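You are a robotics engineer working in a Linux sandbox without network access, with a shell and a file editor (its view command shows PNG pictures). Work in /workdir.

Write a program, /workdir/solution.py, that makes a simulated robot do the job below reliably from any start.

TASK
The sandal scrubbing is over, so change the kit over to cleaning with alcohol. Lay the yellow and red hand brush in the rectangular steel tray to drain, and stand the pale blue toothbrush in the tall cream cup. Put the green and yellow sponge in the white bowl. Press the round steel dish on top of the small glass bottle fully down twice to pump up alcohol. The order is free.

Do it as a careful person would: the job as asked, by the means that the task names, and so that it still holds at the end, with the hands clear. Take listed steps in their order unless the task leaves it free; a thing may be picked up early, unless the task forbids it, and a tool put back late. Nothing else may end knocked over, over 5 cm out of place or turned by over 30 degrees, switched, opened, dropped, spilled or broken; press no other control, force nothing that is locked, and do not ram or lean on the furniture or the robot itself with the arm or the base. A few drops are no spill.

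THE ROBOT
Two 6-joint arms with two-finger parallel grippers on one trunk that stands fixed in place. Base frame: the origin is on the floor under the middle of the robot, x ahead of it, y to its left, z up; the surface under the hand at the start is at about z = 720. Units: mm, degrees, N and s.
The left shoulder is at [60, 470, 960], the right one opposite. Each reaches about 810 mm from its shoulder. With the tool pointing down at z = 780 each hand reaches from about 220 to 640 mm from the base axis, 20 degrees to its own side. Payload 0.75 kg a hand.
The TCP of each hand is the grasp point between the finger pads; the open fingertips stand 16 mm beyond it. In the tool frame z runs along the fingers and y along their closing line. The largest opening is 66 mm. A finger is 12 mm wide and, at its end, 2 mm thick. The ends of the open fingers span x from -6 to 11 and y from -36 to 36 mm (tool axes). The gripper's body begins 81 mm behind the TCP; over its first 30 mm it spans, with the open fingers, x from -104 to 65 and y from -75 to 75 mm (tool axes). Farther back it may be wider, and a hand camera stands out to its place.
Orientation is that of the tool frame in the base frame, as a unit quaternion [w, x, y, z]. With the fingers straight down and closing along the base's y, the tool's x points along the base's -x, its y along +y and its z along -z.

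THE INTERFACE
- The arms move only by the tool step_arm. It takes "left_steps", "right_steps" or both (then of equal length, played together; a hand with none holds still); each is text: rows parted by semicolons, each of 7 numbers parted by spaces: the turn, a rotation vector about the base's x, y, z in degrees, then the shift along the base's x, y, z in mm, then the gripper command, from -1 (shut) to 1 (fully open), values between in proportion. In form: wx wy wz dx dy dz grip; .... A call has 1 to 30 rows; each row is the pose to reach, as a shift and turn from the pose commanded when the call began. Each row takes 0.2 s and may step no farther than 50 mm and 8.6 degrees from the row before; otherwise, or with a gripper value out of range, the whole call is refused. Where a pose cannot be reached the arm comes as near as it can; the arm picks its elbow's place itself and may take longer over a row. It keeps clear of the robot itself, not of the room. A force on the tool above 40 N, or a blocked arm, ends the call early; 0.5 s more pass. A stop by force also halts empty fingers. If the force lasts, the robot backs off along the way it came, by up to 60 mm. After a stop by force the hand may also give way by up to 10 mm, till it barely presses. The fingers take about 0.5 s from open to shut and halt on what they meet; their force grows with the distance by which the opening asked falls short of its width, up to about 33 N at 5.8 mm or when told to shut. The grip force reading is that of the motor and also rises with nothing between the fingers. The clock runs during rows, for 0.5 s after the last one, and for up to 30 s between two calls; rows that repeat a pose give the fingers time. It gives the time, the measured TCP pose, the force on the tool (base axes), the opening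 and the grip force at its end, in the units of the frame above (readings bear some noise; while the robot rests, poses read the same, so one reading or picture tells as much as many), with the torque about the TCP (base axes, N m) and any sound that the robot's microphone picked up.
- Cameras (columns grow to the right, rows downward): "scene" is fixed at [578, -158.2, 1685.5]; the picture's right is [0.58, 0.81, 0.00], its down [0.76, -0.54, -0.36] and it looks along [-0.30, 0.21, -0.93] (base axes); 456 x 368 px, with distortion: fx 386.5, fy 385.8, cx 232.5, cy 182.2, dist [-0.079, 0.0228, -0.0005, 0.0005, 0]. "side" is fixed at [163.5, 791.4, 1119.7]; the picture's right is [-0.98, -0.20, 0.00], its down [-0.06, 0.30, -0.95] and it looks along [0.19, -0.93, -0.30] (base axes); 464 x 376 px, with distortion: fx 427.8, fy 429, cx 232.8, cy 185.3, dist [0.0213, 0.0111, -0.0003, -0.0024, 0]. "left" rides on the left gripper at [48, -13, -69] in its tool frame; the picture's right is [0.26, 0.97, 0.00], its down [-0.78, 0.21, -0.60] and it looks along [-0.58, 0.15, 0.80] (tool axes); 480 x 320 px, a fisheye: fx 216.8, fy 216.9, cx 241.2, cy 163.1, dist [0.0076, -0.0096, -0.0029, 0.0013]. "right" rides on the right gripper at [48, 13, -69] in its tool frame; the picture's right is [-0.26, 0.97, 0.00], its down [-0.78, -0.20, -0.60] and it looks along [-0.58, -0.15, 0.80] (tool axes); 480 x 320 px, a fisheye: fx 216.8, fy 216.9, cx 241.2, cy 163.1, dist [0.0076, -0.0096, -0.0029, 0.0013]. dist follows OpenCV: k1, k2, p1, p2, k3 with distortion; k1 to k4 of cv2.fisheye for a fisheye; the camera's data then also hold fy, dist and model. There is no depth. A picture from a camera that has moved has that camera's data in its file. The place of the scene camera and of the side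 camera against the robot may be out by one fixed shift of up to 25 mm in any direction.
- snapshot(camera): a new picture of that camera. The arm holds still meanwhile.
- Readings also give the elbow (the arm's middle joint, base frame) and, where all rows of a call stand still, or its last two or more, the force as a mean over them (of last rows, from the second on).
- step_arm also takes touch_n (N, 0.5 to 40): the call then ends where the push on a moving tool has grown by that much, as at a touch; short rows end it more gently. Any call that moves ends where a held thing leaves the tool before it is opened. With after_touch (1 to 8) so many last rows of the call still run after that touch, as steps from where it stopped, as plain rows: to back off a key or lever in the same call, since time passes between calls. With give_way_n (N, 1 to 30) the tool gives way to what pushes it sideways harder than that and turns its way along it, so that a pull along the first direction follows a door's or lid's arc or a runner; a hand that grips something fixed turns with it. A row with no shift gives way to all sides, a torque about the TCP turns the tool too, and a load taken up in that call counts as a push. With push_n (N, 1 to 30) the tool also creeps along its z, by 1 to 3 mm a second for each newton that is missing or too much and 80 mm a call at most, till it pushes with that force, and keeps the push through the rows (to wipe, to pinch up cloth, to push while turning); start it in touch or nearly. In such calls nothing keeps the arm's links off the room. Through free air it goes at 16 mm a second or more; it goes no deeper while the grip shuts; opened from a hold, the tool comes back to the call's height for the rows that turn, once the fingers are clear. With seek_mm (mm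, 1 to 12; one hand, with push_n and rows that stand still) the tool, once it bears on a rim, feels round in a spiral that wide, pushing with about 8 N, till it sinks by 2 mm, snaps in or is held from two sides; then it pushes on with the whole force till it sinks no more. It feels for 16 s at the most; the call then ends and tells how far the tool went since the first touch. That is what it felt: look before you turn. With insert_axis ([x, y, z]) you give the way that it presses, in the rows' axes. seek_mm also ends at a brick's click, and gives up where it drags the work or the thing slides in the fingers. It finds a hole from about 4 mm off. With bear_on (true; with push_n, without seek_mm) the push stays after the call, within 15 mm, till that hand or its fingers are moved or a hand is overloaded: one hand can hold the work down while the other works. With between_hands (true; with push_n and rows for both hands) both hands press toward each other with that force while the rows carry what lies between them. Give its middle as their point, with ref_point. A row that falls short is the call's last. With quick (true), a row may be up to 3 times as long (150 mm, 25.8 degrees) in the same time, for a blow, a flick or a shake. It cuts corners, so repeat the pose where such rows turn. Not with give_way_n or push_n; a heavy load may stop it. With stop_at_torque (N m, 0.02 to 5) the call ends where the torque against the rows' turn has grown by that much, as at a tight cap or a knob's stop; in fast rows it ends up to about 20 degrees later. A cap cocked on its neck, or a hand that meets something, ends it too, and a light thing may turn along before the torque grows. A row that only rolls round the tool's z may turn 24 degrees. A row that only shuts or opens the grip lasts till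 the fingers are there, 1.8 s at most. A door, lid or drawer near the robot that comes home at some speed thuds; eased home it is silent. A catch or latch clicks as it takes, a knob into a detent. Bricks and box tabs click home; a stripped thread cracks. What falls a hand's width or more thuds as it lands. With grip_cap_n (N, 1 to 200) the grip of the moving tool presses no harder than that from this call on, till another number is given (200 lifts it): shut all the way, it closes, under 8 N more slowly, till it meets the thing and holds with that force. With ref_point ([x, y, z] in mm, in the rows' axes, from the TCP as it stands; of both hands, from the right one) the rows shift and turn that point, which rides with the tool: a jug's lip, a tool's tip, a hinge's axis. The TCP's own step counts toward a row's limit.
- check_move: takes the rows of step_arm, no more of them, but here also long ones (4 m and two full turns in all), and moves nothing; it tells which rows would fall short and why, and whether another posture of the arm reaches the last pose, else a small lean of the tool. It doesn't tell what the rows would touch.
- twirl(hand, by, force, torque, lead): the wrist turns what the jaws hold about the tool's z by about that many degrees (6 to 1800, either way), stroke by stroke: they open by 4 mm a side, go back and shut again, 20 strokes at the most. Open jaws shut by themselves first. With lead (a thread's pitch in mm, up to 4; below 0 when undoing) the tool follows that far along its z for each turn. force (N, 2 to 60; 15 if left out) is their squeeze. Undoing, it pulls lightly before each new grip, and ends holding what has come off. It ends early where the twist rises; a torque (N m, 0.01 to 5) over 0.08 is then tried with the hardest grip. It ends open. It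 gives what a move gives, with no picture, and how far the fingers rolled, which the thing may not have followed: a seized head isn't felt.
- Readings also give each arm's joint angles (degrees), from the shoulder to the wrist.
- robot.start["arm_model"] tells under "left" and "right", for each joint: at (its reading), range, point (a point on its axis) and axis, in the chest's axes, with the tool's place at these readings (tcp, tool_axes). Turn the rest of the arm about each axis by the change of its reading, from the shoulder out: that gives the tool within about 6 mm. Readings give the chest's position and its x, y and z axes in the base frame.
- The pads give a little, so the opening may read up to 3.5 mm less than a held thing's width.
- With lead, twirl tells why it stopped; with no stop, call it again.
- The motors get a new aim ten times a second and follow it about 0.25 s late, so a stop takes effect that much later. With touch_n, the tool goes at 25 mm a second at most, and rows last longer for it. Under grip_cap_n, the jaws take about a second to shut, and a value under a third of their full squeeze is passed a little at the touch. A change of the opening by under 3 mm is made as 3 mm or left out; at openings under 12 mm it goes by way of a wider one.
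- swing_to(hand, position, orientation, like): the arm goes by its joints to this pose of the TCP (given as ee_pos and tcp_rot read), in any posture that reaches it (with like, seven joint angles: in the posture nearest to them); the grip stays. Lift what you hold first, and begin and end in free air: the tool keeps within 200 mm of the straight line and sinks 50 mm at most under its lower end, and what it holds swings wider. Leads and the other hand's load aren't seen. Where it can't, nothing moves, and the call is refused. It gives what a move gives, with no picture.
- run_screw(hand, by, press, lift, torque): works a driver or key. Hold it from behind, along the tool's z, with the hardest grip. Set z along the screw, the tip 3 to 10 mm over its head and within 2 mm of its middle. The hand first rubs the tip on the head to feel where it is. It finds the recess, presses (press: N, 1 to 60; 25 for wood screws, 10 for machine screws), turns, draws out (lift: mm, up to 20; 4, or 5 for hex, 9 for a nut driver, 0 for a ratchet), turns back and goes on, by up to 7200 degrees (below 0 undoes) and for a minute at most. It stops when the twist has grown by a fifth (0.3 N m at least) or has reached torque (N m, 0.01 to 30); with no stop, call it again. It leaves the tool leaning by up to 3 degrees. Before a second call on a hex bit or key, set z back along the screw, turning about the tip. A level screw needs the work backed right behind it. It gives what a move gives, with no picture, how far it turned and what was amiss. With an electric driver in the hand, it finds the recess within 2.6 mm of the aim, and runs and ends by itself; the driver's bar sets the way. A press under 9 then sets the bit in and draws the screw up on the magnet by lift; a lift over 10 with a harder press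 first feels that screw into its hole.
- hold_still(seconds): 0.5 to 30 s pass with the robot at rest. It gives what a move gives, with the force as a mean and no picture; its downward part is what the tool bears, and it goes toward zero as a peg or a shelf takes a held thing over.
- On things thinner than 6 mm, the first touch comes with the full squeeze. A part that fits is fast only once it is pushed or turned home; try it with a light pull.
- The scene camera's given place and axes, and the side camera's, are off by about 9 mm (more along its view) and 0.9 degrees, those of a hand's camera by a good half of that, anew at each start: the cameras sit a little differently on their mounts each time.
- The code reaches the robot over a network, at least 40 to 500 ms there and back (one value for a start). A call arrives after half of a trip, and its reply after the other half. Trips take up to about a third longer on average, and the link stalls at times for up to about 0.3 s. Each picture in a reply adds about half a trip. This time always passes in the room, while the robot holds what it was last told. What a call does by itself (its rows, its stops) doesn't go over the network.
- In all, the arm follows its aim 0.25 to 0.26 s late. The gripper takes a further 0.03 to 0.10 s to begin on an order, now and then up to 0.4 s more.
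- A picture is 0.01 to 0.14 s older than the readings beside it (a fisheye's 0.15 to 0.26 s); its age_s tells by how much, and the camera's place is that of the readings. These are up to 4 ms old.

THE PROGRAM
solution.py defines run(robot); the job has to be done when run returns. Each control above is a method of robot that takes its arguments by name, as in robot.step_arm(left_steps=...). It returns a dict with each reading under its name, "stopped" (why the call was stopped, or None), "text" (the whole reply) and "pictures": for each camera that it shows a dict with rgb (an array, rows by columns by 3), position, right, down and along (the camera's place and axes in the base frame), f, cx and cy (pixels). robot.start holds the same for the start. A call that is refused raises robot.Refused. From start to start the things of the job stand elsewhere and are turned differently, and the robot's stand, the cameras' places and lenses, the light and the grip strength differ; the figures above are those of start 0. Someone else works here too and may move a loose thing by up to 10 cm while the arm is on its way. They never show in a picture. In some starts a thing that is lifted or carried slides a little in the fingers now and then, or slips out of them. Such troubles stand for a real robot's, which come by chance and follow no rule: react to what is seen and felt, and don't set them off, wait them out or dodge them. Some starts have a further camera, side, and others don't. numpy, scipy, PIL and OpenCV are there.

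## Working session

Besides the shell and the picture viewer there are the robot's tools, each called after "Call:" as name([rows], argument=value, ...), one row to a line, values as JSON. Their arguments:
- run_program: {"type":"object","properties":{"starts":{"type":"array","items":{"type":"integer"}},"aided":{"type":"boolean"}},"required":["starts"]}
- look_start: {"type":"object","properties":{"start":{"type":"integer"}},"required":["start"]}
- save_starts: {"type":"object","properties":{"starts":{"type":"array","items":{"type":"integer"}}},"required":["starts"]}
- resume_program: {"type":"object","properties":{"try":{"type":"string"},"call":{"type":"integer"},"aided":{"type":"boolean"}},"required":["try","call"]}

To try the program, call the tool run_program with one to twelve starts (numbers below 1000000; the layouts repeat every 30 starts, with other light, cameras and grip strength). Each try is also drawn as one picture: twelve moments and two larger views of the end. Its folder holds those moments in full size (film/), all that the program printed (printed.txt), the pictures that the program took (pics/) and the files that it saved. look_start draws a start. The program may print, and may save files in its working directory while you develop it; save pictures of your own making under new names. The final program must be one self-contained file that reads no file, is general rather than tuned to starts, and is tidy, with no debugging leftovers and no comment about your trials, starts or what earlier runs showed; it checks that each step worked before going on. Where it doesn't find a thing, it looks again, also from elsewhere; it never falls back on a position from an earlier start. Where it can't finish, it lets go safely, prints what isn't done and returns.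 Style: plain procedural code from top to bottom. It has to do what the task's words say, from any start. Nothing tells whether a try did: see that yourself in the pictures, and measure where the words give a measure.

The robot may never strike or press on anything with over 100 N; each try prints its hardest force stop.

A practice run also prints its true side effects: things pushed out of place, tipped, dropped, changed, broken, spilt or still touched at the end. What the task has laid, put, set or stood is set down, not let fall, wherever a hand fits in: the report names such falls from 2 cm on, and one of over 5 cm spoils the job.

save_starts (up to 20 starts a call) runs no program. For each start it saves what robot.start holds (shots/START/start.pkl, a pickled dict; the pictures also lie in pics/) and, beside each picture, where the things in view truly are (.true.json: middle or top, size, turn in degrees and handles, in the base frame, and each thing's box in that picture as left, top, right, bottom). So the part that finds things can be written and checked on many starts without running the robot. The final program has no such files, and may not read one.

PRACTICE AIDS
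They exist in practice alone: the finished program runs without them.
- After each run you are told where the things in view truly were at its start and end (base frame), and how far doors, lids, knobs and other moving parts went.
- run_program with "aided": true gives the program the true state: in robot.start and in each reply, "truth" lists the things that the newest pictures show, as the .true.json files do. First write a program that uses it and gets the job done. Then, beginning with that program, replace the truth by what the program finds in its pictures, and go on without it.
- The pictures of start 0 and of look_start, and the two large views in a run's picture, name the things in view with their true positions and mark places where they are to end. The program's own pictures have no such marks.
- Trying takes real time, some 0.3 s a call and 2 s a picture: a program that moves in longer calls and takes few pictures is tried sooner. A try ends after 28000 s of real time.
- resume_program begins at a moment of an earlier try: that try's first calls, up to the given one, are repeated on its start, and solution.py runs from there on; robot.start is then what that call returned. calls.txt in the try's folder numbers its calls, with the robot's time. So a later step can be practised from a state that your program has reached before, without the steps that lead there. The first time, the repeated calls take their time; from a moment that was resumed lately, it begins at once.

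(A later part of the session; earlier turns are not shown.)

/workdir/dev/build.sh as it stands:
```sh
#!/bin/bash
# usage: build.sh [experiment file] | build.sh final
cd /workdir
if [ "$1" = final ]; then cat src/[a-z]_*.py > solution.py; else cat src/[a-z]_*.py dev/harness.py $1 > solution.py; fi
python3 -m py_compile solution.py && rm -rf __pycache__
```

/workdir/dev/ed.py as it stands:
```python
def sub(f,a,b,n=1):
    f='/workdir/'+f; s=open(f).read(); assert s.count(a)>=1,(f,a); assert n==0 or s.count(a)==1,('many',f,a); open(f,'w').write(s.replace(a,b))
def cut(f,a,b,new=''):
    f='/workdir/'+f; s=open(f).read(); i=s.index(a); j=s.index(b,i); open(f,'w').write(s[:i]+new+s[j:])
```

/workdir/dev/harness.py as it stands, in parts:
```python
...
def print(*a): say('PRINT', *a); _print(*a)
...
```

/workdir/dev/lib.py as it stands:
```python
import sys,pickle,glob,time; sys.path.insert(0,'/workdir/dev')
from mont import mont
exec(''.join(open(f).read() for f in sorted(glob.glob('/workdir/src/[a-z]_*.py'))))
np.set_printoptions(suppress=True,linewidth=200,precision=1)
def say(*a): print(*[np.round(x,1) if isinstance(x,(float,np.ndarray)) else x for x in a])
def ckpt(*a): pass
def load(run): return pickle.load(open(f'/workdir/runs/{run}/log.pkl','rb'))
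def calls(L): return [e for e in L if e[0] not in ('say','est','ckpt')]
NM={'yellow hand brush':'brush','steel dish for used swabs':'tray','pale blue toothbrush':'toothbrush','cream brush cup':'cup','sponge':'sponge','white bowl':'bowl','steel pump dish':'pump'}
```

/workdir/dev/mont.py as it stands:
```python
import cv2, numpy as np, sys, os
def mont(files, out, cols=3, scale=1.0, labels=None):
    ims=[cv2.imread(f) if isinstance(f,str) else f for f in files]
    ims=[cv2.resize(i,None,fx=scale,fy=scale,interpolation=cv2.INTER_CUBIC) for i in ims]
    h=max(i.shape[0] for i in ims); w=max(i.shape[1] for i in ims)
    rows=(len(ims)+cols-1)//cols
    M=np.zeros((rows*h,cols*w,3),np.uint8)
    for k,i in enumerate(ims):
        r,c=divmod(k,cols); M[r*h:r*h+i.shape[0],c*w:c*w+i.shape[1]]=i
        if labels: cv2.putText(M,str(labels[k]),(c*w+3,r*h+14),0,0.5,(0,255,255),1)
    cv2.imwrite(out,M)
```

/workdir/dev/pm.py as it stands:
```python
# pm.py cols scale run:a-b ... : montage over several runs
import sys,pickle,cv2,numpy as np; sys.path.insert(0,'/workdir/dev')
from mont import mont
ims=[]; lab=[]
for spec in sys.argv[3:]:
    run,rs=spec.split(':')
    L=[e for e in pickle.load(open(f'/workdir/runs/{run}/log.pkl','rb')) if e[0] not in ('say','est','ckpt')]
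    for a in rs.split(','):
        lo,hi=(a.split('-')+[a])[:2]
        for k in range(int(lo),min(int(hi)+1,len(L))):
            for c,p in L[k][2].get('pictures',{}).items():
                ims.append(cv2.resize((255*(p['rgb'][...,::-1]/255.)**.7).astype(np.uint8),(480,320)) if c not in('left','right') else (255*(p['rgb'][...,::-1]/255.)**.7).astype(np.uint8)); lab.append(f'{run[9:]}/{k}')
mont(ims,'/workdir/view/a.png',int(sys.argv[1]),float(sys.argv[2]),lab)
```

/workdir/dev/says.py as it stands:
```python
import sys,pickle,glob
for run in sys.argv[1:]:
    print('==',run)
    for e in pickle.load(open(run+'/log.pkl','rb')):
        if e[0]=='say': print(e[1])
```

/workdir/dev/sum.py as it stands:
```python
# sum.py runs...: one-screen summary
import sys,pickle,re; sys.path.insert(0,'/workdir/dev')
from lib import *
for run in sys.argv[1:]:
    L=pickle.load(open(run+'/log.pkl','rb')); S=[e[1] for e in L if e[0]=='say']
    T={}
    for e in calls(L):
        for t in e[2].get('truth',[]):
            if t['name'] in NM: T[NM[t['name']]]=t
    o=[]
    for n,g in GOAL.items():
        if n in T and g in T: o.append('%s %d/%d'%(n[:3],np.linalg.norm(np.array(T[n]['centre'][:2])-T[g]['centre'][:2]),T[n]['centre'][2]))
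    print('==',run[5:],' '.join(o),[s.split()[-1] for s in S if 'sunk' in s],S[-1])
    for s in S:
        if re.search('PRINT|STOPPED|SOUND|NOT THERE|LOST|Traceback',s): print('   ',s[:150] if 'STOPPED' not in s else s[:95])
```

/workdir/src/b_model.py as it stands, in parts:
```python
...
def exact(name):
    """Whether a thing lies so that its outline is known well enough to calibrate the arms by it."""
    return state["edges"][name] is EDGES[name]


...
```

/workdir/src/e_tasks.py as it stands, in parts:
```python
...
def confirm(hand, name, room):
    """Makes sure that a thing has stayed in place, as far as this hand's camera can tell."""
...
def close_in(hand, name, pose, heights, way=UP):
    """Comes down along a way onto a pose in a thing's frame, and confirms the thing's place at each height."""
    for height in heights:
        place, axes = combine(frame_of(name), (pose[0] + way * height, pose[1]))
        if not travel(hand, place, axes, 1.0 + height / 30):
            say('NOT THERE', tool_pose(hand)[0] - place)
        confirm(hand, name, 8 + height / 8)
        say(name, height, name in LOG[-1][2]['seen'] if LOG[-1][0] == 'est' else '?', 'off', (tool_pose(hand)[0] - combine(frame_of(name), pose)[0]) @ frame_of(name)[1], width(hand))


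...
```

```bash
cd /workdir && python3 dev/sum.py runs/028*; python3 dev/says.py runs/028_start38 runs/028_start45 runs/028_start47 | grep -n -E '==|brush' | grep -v tooth | cut -c1-170
```

```text
== 028_start38 bru 32/748 spo 8/769 too 19/802 ['6.4', '6.7'] [284] real time 679
    [32] STOPPED stopped in row 6 (right hand): the held thing left the tool; the commanded pose is
    [37] PRINT DROPPED sponge [(None, [295.0, -95.0, 736.0])]
    [38] PRINT the sponge slipped out of the fingers
    [93] STOPPED stopped in row 3 (right hand): the force on the tool passed its limit at 42 N (the
    [108] STOPPED stopped in row 3 (right hand): the force on the tool passed its limit at 40 N (th
    [127] SOUND heard: thud
    [129] PRINT DROPPED brush [(178, [347.0, 154.0, 731.0])]
    [130] PRINT the brush slipped out of the fingers
    [140] PRINT the brush has moved
    [157] STOPPED stopped in row 8 (left hand): the held thing left the tool; the commanded pose is
    [157] SOUND heard: thud
    [157] PRINT the brush slipped out of the fingers
    [218] PRINT DROPPED toothbrush [(0, [351.0, -74.0, 727.0])]
    [219] PRINT the toothbrush slipped out of the fingers
== 028_start39 bru 24/738 spo 9/769 too 23/799 ['5.9', '6.2'] [240] real time 585
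    [30] STOPPED stopped in row 4 (right hand): the held thing left the tool; the commanded pose is
    [34] PRINT DROPPED sponge [(None, [313.0, -186.0, 736.0])]
    [35] PRINT the sponge slipped out of the fingers
    [52] STOPPED stopped in row 4 (right hand): the held thing left the tool; the commanded pose is
    [111] STOPPED stopped in row 3 (right hand): the force on the tool passed its limit at 40 N (th
    [131] PRINT DROPPED brush [(0, [310.0, 168.0, 732.0])]
    [132] PRINT the brush slipped out of the fingers
    [186] PRINT DROPPED toothbrush [(94, [311.0, -28.0, 726.0])]
    [187] PRINT the toothbrush slipped out of the fingers
== 028_start45 bru 22/744 spo 7/768 too 22/800 ['6.0', '6.2'] [302] real time 708
    [36] PRINT DROPPED sponge [(None, [336.0, -213.0, 736.0])]
    [37] PRINT the sponge slipped out of the fingers
    [131] SOUND heard: thud
    [133] PRINT DROPPED brush [(0, [393.0, -116.0, 732.0])]
    [134] PRINT the brush slipped out of the fingers
    [155] STOPPED stopped in row 5 (left hand): the held thing left the tool; the commanded pose is
    [155] PRINT the brush slipped out of the fingers
    [180] PRINT the brush is not where it was
    [187] LOST {'toothbrush'}
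    [205] LOST {'brush'}
    [251] PRINT DROPPED toothbrush [(94, [369.0, -39.0, 726.0])]
    [252] PRINT the toothbrush slipped out of the fingers
== 028_start46 bru 34/738 spo 9/769 too 23/799 ['6.2', '5.8'] [291] real time 768
    [30] STOPPED stopped in row 4 (right hand): the held thing left the tool; the commanded pose is
    [33] SOUND heard: thud
    [35] PRINT DROPPED sponge [(None, [338.0, -94.0, 736.0])]
    [36] PRINT the sponge slipped out of the fingers
    [93] STOPPED stopped in row 3 (right hand): the force on the tool passed its limit at 40 N (the
    [109] STOPPED stopped in row 3 (right hand): the force on the tool passed its limit at 40 N (th
    [136] PRINT DROPPED brush [(80, [328.0, -87.0, 734.0])]
    [137] PRINT the brush slipped out of the fingers
    [149] LOST {'brush'}
    [167] PRINT the brush is not where it was
    [209] NOT THERE [ 5.2 -0.   3.3]
    [239] PRINT DROPPED toothbrush [(176, [415.0, -11.0, 723.0])]
    [240] PRINT the toothbrush slipped out of the fingers
== 028_start47 bru 26/738 spo 7/768 too 18/802 ['5.3', '5.8'] [316] real time 702
    [36] PRINT DROPPED sponge [(None, [290.0, -56.0, 736.0])]
    [37] PRINT the sponge slipped out of the fingers
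    [57] STOPPED stopped in row 4 (right hand): the held thing left the tool; the commanded pose is
    [94] STOPPED stopped in row 4 (right hand): the force on the tool passed its limit at 40 N (the
    [132] PRINT DROPPED brush [(80, [354.0, 264.0, 734.0])]
    [133] PRINT the brush slipped out of the fingers
    [151] PRINT the brush has moved
    [164] LOST {'brush'}
    [164] PRINT the brush is not where it was
    [183] PRINT the brush has moved
    [196] PRINT the brush has moved
    [210] PRINT the brush has moved
    [230] SOUND heard: thud
    [232] PRINT DROPPED toothbrush [(0, [328.0, 85.0, 727.0])]
    [234] STOPPED stopped in row 3 (left hand): the force on the tool passed its limit at 40 N (the
    [234] PRINT the toothbrush slipped out of the fingers
    [236] STOPPED stopped in row 3 (left hand): the force on the tool passed its limit at 40 N (the
    [291] LOST {'brush'}
== 028_start49 bru 24/738 spo 9/769 too 21/800 ['6.5', '6.6'] [230] real time 578
    [34] PRINT DROPPED sponge [(None, [331.0, -9.0, 736.0])]
    [35] PRINT the sponge slipped out of the fingers
    [125] PRINT DROPPED brush [(0, [328.0, 259.0, 732.0])]
    [126] PRINT the brush slipped out of the fingers
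    [180] SOUND heard: thud
    [182] PRINT DROPPED toothbrush [(95, [302.0, 58.0, 726.0])]
    [183] PRINT the toothbrush slipped out of the fingers
1:== runs/028_start38
55:[110] CKPT brush
56:[110] plan brush left 0.2 [12.  0.  3.] [0. 0. 0.]
57:[115] brush 110 True off [  0.9  -0.9 110.5] 52.0
58:[117] brush 60 True off [ 0.1  0.1 60.6] 52.0
59:[120] brush 36 True off [ 0.2  0.1 36.1] 52.0
60:[123] brush 0 True off [-0.1 -0.5  0.5] 52.0
63:[129] PRINT DROPPED brush [(178, [347.0, 154.0, 731.0])]
64:[130] PRINT the brush slipped out of the fingers
65:[134] cover brush [0.0, 0.0, 0.026, -0.011]
66:[134] plan brush left 0.1 [12.  0.  3.] [0. 0. 0.]
67:[138] brush 110 True off [  0.9   4.4 111.2] 52.0
68:[140] JUMP brush [54.9  5.2 -0.2]
69:[140] PRINT the brush has moved
70:[142] plan brush left 4.3 [12.   0.   5.1] [-31.3  -0.  177.3]
71:[146] brush 110 True off [ -2.    1.7 108.2] 52.0
72:[148] brush 60 True off [ 1.  -1.2 59.5] 52.0
73:[151] brush 36 True off [ 0.  -0.8 36.9] 52.0
74:[155] brush 0 True off [-0.  -0.4  0.4] 52.0
78:[157] PRINT the brush slipped out of the fingers
79:[161] cover brush [0.0, 0.0, 0.025, -0.013]
80:[163] plan brush left 6.7 [12.   0.   5.1] [-31.3  -0.  177.3]
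81:[167] brush 110 True off [ -0.9   0.2 108. ] 51.8
82:[169] brush 60 True off [-0.7  2.8 60.5] 51.8
83:[171] brush 36 True off [-0.6  0.1 37.4] 51.8
84:[174] brush 0 True off [1.2 0.6 0.3] 51.8
92:[198] cover brush [0.107, 0.0, 0.228, 0.007]
119:[278] CKPT brush
120:[281] cover brush [0.105, 0.0, 0.189, 0.007]
124:== runs/028_start45
172:[108] CKPT brush
173:[108] plan brush left 1.6 [12.  0.  4.] [ 0. 10.  0.]
174:[116] brush 110 True off [ -0.7   0.9 113. ] 51.9
175:[120] brush 60 True off [ 0.9  0.9 61.7] 51.9
176:[122] brush 36 True off [ 2.3  1.1 36.3] 51.9
177:[127] brush 0 True off [ 0.6 -0.8  0.4] 51.9
180:[133] PRINT DROPPED brush [(0, [393.0, -116.0, 732.0])]
181:[134] PRINT the brush slipped out of the fingers
182:[137] cover brush [0.0, 0.0, 0.07, -0.002]
183:[139] plan brush left 68.3 [12.   0.  11.3] [ -45.6   17.9 -170. ]
184:[144] brush 110 True off [ -0.9   0.8 115.1] 51.9
185:[146] brush 60 True off [ 4.1 -0.4 59.8] 51.9
186:[148] brush 36 True off [-1.1  1.6 35.8] 51.9
187:[153] brush 0 True off [ 3.3  1.5 -1.7] 51.9
190:[155] PRINT the brush slipped out of the fingers
191:[160] cover brush [0.0, 0.0, 0.082, 0.001]
192:[163] plan brush left 85.1 [25.   0.   5.1] [ 0. 20.  0.]
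193:[170] brush 110 True off [  3.4   1.5 107.9] 51.7
194:[172] brush 60 True off [ 2.7 -0.3 61.6] 51.7
195:[176] brush 36 True off [-0.1 -0.3 36. ] 51.7
196:[180] PRINT the brush is not where it was
197:[184] cover brush [0.0, 0.0, 0.077, 0.001]
199:[187] plan brush left 18.5 [12.   0.   5.1] [ 0. 20.  0.]
200:[195] brush 110 True off [  1.9  -1.2 108. ] 51.7
201:[198] brush 60 True off [-0.1 -0.5 60.7] 51.7
202:[202] brush 36 True off [ 0.6 -0.7 37.2] 51.7
203:[205] LOST {'brush'}
204:[205] brush 0 ? off [ 0.6  0.1 -0.6] 51.7
212:[229] cover brush [0.202, 0.0, 0.258, 0.016]
240:[296] CKPT brush
241:[299] cover brush [0.187, 0.0, 0.236, 0.025]
245:== runs/028_start47
294:[111] CKPT brush
295:[111] plan brush left 0.1 [12.  0.  3.] [0. 0. 0.]
296:[117] brush 110 True off [  0.5  -0.  111.4] 52.1
297:[120] brush 60 True off [ 0.3 -0.3 60.4] 52.1
298:[122] brush 36 True off [-0.5  0.2 37.9] 52.1
299:[126] brush 0 True off [ 0.2 -0.4  0.9] 52.1
301:[132] PRINT DROPPED brush [(80, [354.0, 264.0, 734.0])]
302:[133] PRINT the brush slipped out of the fingers
303:[136] cover brush [0.0, 0.0, 0.048, -0.015]
304:[138] plan brush left 0.1 [12.  0.  3.] [0. 0. 0.]
305:[142] brush 110 True off [  1.1   0.7 110.3] 52.1
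306:[144] brush 60 True off [-0.2 -0.7 61.5] 52.1
307:[146] brush 36 True off [ 0.2 -0.2 36.9] 52.1
308:[151] JUMP brush [ 16.  -11.5   0.4]
309:[151] PRINT the brush has moved
310:[153] plan brush left 0.1 [12.  0.  3.] [0. 0. 0.]
311:[156] JUMP brush [-17.5  11.4   0.5]
312:[156] brush 110 ? off [ 20.8   2.2 109.7] 52.1
313:[159] brush 60 True off [-1.  -0.3 60.3] 52.1
314:[161] brush 36 True off [-0.7 -0.9 37.9] 52.1
315:[164] LOST {'brush'}
316:[164] PRINT the brush is not where it was
317:[168] cover brush [0.0, 0.0, 0.043, -0.013]
318:[170] plan brush left 0.1 [12.  0.  3.] [0. 0. 0.]
319:[174] brush 110 True off [  1.3  -0.  112.8] 52.1
320:[176] brush 60 True off [-0.6 -0.3 61.7] 52.1
321:[178] brush 36 True off [ 0.9  0.  37.1] 52.1
322:[183] JUMP brush [ 15.4 -10.6  -0.1]
323:[183] PRINT the brush has moved
324:[185] plan brush left 0.1 [12.  0.  3.] [0. 0. 0.]
325:[188] JUMP brush [-16.3  10.    0.7]
326:[188] brush 110 ? off [ 17.9   3.2 109.6] 52.1
327:[190] brush 60 True off [ 0.2 -0.8 61.7] 52.1
328:[192] brush 36 True off [ 0.1 -0.5 37.7] 52.1
329:[196] JUMP brush [ 17.1 -11.4  -1.1]
330:[196] PRINT the brush has moved
331:[198] plan brush left 0.1 [12.  0.  3.] [0. 0. 0.]
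332:[201] JUMP brush [-17.8  11.6   0.2]
333:[201] brush 110 ? off [ 21.1   3.2 110.3] 52.1
334:[204] brush 60 True off [ 0.3 -0.2 60.9] 52.1
335:[206] brush 36 True off [-0.3 -1.1 37.8] 52.1
336:[210] JUMP brush [ 16.5 -11.1  -1.1]
337:[210] PRINT the brush has moved
352:[238] JUMP brush [-15.7  12.1   0.5]
370:[277] CKPT brush
371:[277] plan brush left 0.1 [12.  0.  3.] [0. 0. 0.]
372:[282] brush 110 True off [  1.2   1.  112.7] 52.1
373:[284] brush 60 True off [-0.4 -1.1 61.4] 52.1
374:[286] brush 36 True off [-0.5  0.8 36.7] 52.1
375:[291] LOST {'brush'}
376:[291] brush 0 ? off [-1.2 -0.7  0.6] 52.1
384:[313] cover brush [0.387, 0.0, 0.102, 0.0]
```

```bash
cd /workdir && python3 dev/says.py runs/028_start38 | sed -n 74,95p | cut -c1-220; python3 dev/says.py runs/028_start45 | sed -n 62,92p | cut -c1-220; python3 dev/pm.py 4 0.8 028_start38:134-198
```

```text
[155] brush 0 True off [-0.  -0.4  0.4] 52.0
[156] width 29.2 33.2
[157] STOPPED stopped in row 8 (left hand): the held thing left the tool; the commanded pose is now the measured one
[157] SOUND heard: thud
[157] PRINT the brush slipped out of the fingers
[161] cover brush [0.0, 0.0, 0.025, -0.013]
[163] plan brush left 6.7 [12.   0.   5.1] [-31.3  -0.  177.3]
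[167] brush 110 True off [ -0.9   0.2 108. ] 51.8
[169] brush 60 True off [-0.7  2.8 60.5] 51.8
[171] brush 36 True off [-0.6  0.1 37.4] 51.8
[174] brush 0 True off [1.2 0.6 0.3] 51.8
[175] width 21.9 32.5
[176] width 21.6 32.2
[176] rest 0.3 [24.8 -0.  11. ] [-11.    0.  179.7]
[181] vantage [-65.   37.5 124.4] {'tray'}
[186] tray 33 True off [ 0.4 -0.5 32.6] 21.4
[189] tray 9.0 True off [ 0.6 -0.9  8.8] 21.4
[191] tray 0 True off [-0.1  0.7 -0. ] 21.4
[198] cover brush [0.107, 0.0, 0.228, 0.007]
[198] CKPT toothbrush
[198] plan toothbrush left 13.9 [ 5.   0.  -0.2] [0. 8. 0.]
[204] toothbrush 110 True off [  2.7   0.8 112.8] 29.9
[146] brush 60 True off [ 4.1 -0.4 59.8] 51.9
[148] brush 36 True off [-1.1  1.6 35.8] 51.9
[153] brush 0 True off [ 3.3  1.5 -1.7] 51.9
[154] width 29.5 33.3
[155] STOPPED stopped in row 5 (left hand): the held thing left the tool; the commanded pose is now the measured one
[155] PRINT the brush slipped out of the fingers
[160] cover brush [0.0, 0.0, 0.082, 0.001]
[163] plan brush left 85.1 [25.   0.   5.1] [ 0. 20.  0.]
[170] brush 110 True off [  3.4   1.5 107.9] 51.7
[172] brush 60 True off [ 2.7 -0.3 61.6] 51.7
[176] brush 36 True off [-0.1 -0.3 36. ] 51.7
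[180] PRINT the brush is not where it was
[184] cover brush [0.0, 0.0, 0.077, 0.001]
[187] LOST {'toothbrush'}
[187] plan brush left 18.5 [12.   0.   5.1] [ 0. 20.  0.]
[195] brush 110 True off [  1.9  -1.2 108. ] 51.7
[198] brush 60 True off [-0.1 -0.5 60.7] 51.7
[202] brush 36 True off [ 0.6 -0.7 37.2] 51.7
[205] LOST {'brush'}
[205] brush 0 ? off [ 0.6  0.1 -0.6] 51.7
[206] width 29.5 32.8
[207] width 29.7 33.1
[207] rest 1.5 [24.8 -0.  11. ] [-11.    0.  179.7]
[211] vantage [123.3  -0.2 128.3] {'tray'}
[215] tray 33 True off [ 0.4  1.6 31.4] 29.7
[218] tray 9.0 True off [0.8 0.5 7.8] 29.7
[222] tray 0 True off [-0.6 -0.3 -0.4] 29.7
[229] cover brush [0.202, 0.0, 0.258, 0.016]
[229] CKPT toothbrush
[231] cover toothbrush [0.0, 0.0, 0.054, 0.009]
[233] plan toothbrush left 62.3 [18.   0.   1.4] [-6.  -8.   0.4]
```

View /workdir/view/a.png

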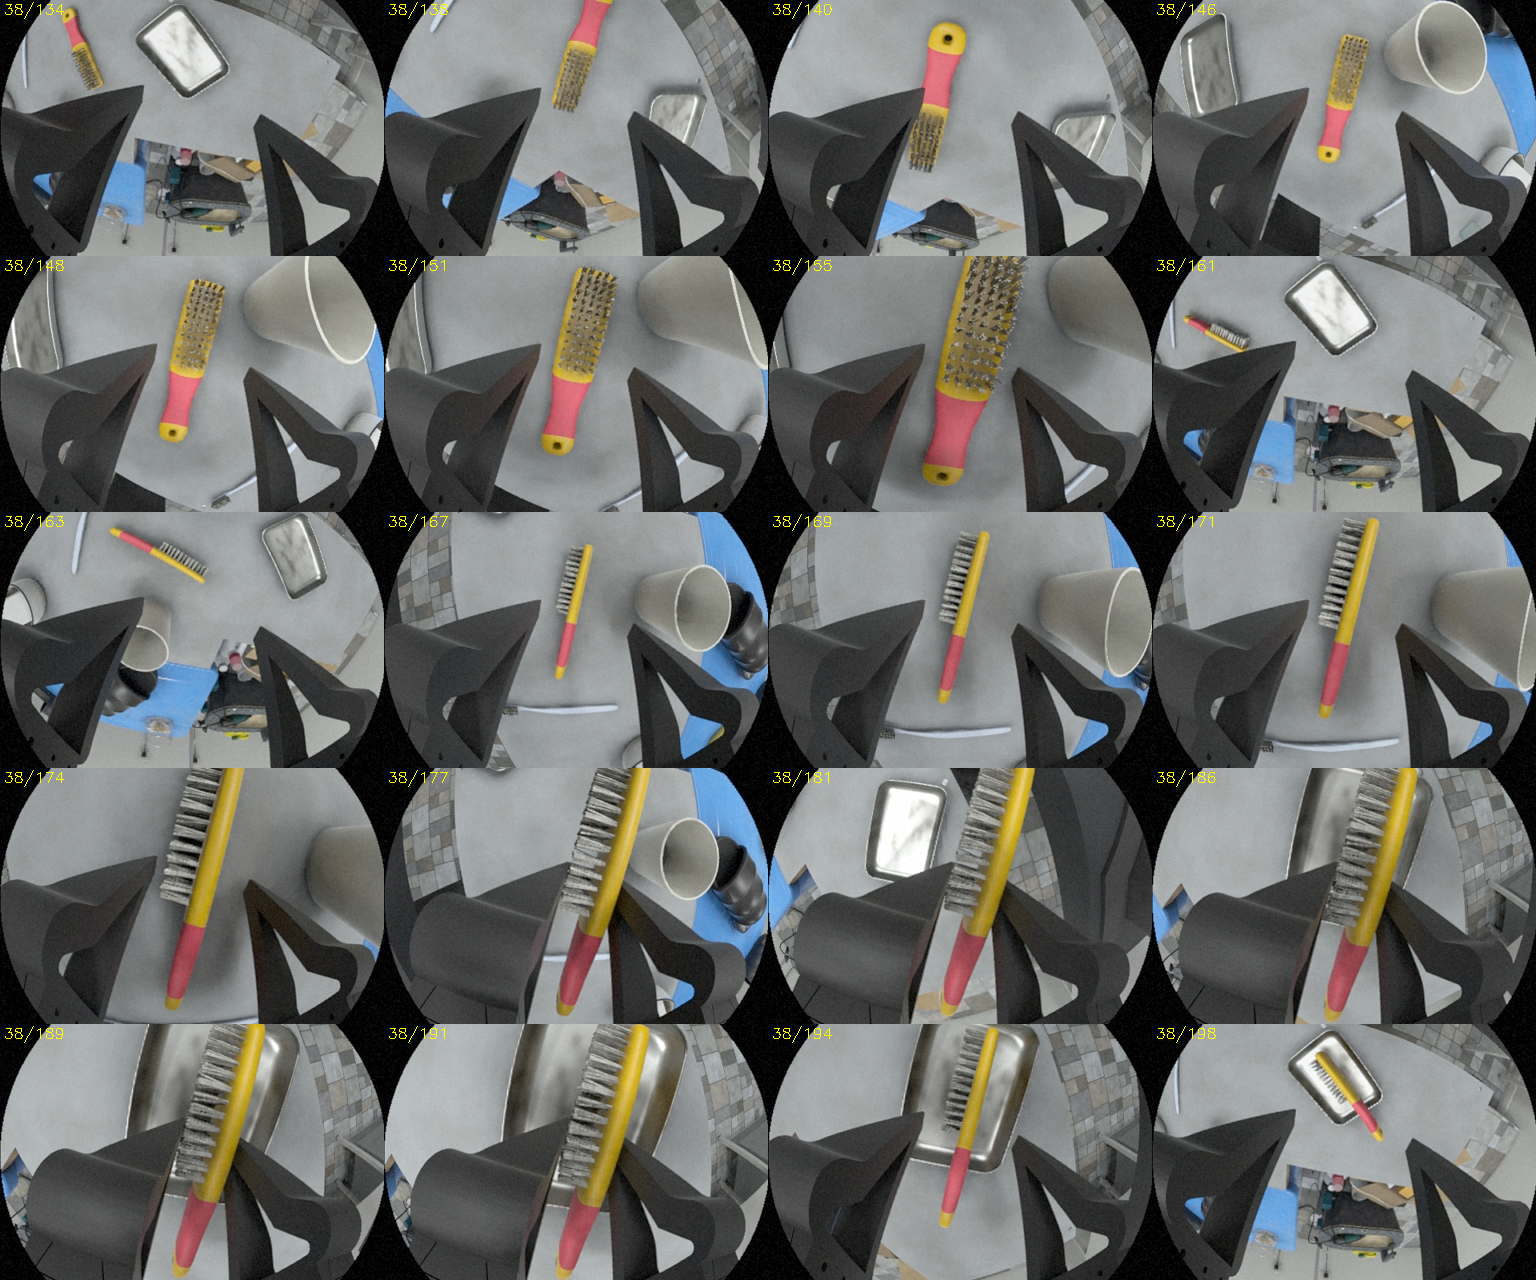

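```bash
cd /workdir && python3 - <<'E'
import pickle,numpy as np
L=[e for e in pickle.load(open('runs/028_start47/log.pkl','rb')) if e[0] not in ('say','est','ckpt')]
for k in range(226,240):
    e=L[k]; r=e[2]
    print(k,e[0],len(e[1].get('left_steps','').split(';')),r.get('left_ee_pos'),r.get('left_joint angles'),r.get('left_ft_force'),r.get('left_width'),(r.get('stopped') or '')[:200])
print(L[234][1]); print(L[234][2]['text'][:900])
E
python3 dev/pm.py 4 0.8 028_start47:224-240
```

```text
226 snapshot 1 None None None None 
227 step_arm 9 [350.7, 30.0, 736.7] [51.2, 58.3, 0.0, 59.3, 15.0, 71.2, 54.3] [-3.6, 3.1, 1.1] 9.5 
228 step_arm 8 [352.7, 27.3, 855.2] [51.3, 48.1, 0.0, 55.2, 14.2, 84.8, 57.7] [15.4, -17.7, -1.6] 9.5 
229 step_arm 6 [352.2, 30.2, 858.4] [53.2, 60.1, 0.0, 32.2, 8.8, 106.0, 65.1] [-20.8, 27.9, -1.9] 9.5 
230 step_arm 6 [352.3, 29.7, 858.0] [53.3, 60.1, 0.0, 32.2, 8.5, 105.8, 65.2] [1.6, -3.9, 1.7] 65.7 
231 step_arm 6 [352.7, 30.1, 857.5] [53.3, 60.1, 0.0, 32.3, 8.5, 105.7, 65.2] [9.9, -13.6, 1.6] 0.0 
232 snapshot 1 None None None None 
233 snapshot 1 None None None None 
234 step_arm 15 [361.6, 32.4, 869.4] [54.1, 58.3, 0.0, 32.8, 3.6, 104.9, 67.0] [-16.1, 22.0, -1.4] 0.0 stopped in row 3 (left hand): the force on the tool passed its limit at 40 N (the readings are from after the stop); the commanded pose is now the measured one
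235 step_arm 6 [361.0, 31.6, 869.8] [54.1, 58.4, 0.0, 32.6, 4.0, 105.0, 66.9] [-18.4, 24.5, -3.2] 65.9 
236 step_arm 9 [383.9, 43.9, 880.9] [51.5, 55.9, 0.0, 35.0, 3.5, 102.6, 62.3] [-21.6, 26.5, -3.2] 65.9 stopped in row 3 (left hand): the force on the tool passed its limit at 40 N (the readings are from after the stop); the commanded pose is now the measured one
237 step_arm 8 [487.6, 133.8, 921.8] [37.9, 42.4, 0.0, 51.4, 0.9, 86.6, 39.4] [-1.1, 1.3, -5.6] 65.9 
238 snapshot 1 None None None None 
239 step_arm 9 [352.0, 47.0, 922.0] [55.3, 34.6, 0.0, 65.3, 0.2, 80.3, 56.5] [11.2, -16.2, 0.7] 65.9 
{'left_steps': '0.503 -4.061 0.852 6.775 0.799 15.109 -1.000;0.880 -8.129 1.777 13.414 1.896 30.925 -1.000;2.245 -15.389 2.819 26.813 5.942 43.320 -1.000;3.105 -22.643 3.223 40.343 9.763 54.844 -1.000;3.440 -29.814 2.982 53.523 12.813 65.231 -1.000;3.235 -36.826 2.094 65.840 14.617 74.301 -1.000;2.486 -43.593 0.562 76.766 14.794 81.954 -1.000;1.198 -50.030 -1.610 85.772 13.087 88.176 -1.000;-0.614 -56.046 -4.409 92.354 9.380 93.023 -1.000;-2.923 -61.553 -7.818 96.052 3.708 96.610 -1.000;-5.690 -66.459 -11.814 96.468 -3.738 99.098 -1.000;-8.842 -70.679 -16.385 93.412 -12.348 100.667 -1.000;-8.842 -70.679 -16.385 93.412 -12.348 100.667 -1.000;-8.436 -70.389 -16.574 93.920 -12.290 95.533 -1.000;-8.436 -70.389 -16.574 93.920 -12.290 95.533 -1.000'}
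time: 371.1
left_ee_pos: [361.6, 32.4, 869.4]
left_tcp_rot: [-0.095, -0.108, 0.984, 0.106]
left_ft_force: [-16.1, 22.0, -1.4]
left_moment: [-0.25, -0.24, 0.07]
left_width: 0.0
left_grasp_force: 0.2
left_joint angles: [54.1, 58.3, 0.0, 32.8, 3.6, 104.9, 67.0]
left_elbow: [228.1, 237.9, 1067.0]
right_ee_pos: [298.2, -423.3, 1022.6]
right_tcp_rot: [-0.003, -0.014, 1.0, -0.009]
right_ft_force: [-0.9, 0.5, 0.5]
right_moment: [0.0, 0.0, 0.03]
right_width: 65.9
right_grasp_force: 0.0
right_joint angles: [11.8, -21.2, 0.0, 118.6, -0.9, 83.2, 10.4]
right_elbow: [7.8, -481.0, 1261.0]
left joints allow a turn about the tool's z of: [240.0, -100.0]
chest position: [-0.1, 0.0, 960.0]
chest axes: [[1.0, 0.0, 0.0], [0.0, 1.0, 0.0], [0.0, 0.0, 1.0]]
stops so far: 2, the hardest at 40 N
stopped in row 3 (left hand): the force on the tool passed its limit at 40 N (the readings are from after the stop); th
```

View /workdir/view/a.png

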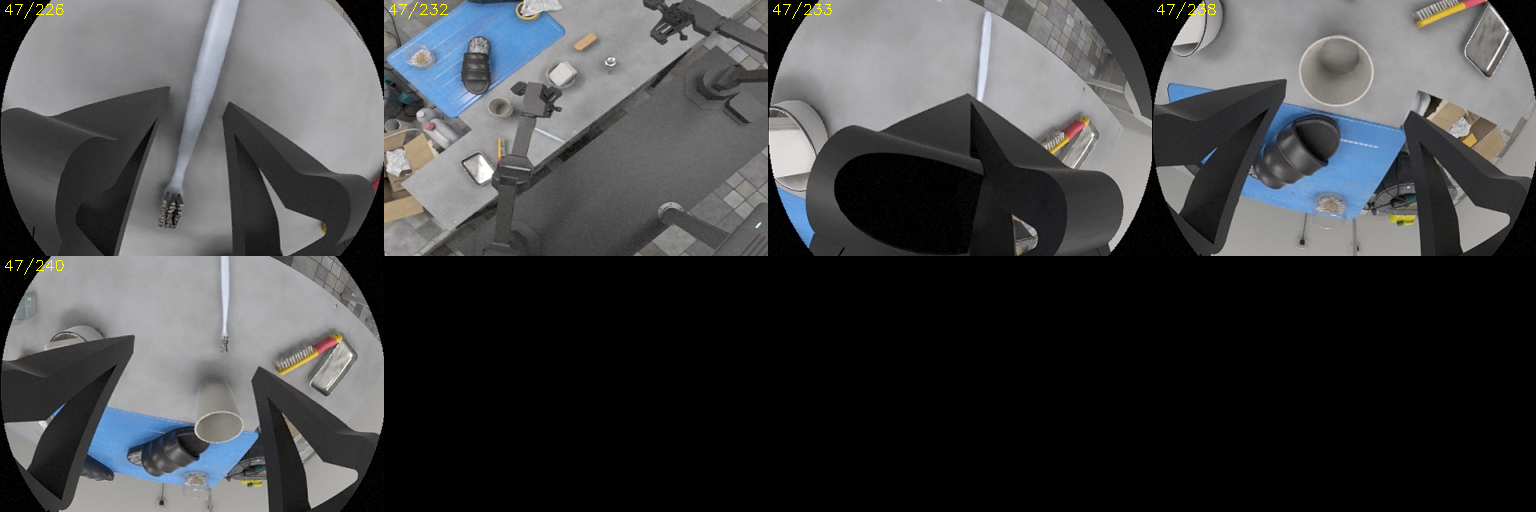

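```bash
cd /workdir && python3 - <<'E'
import sys; sys.path.insert(0,'dev')
from ed import *
sub('src/e_tasks.py','''        confirm(hand, name, 8 + height / 8)
''','''        if height or exact(name):
            confirm(hand, name, 8 + height / 8)
''')
E
dev/build.sh
```

```text
(no output)
```

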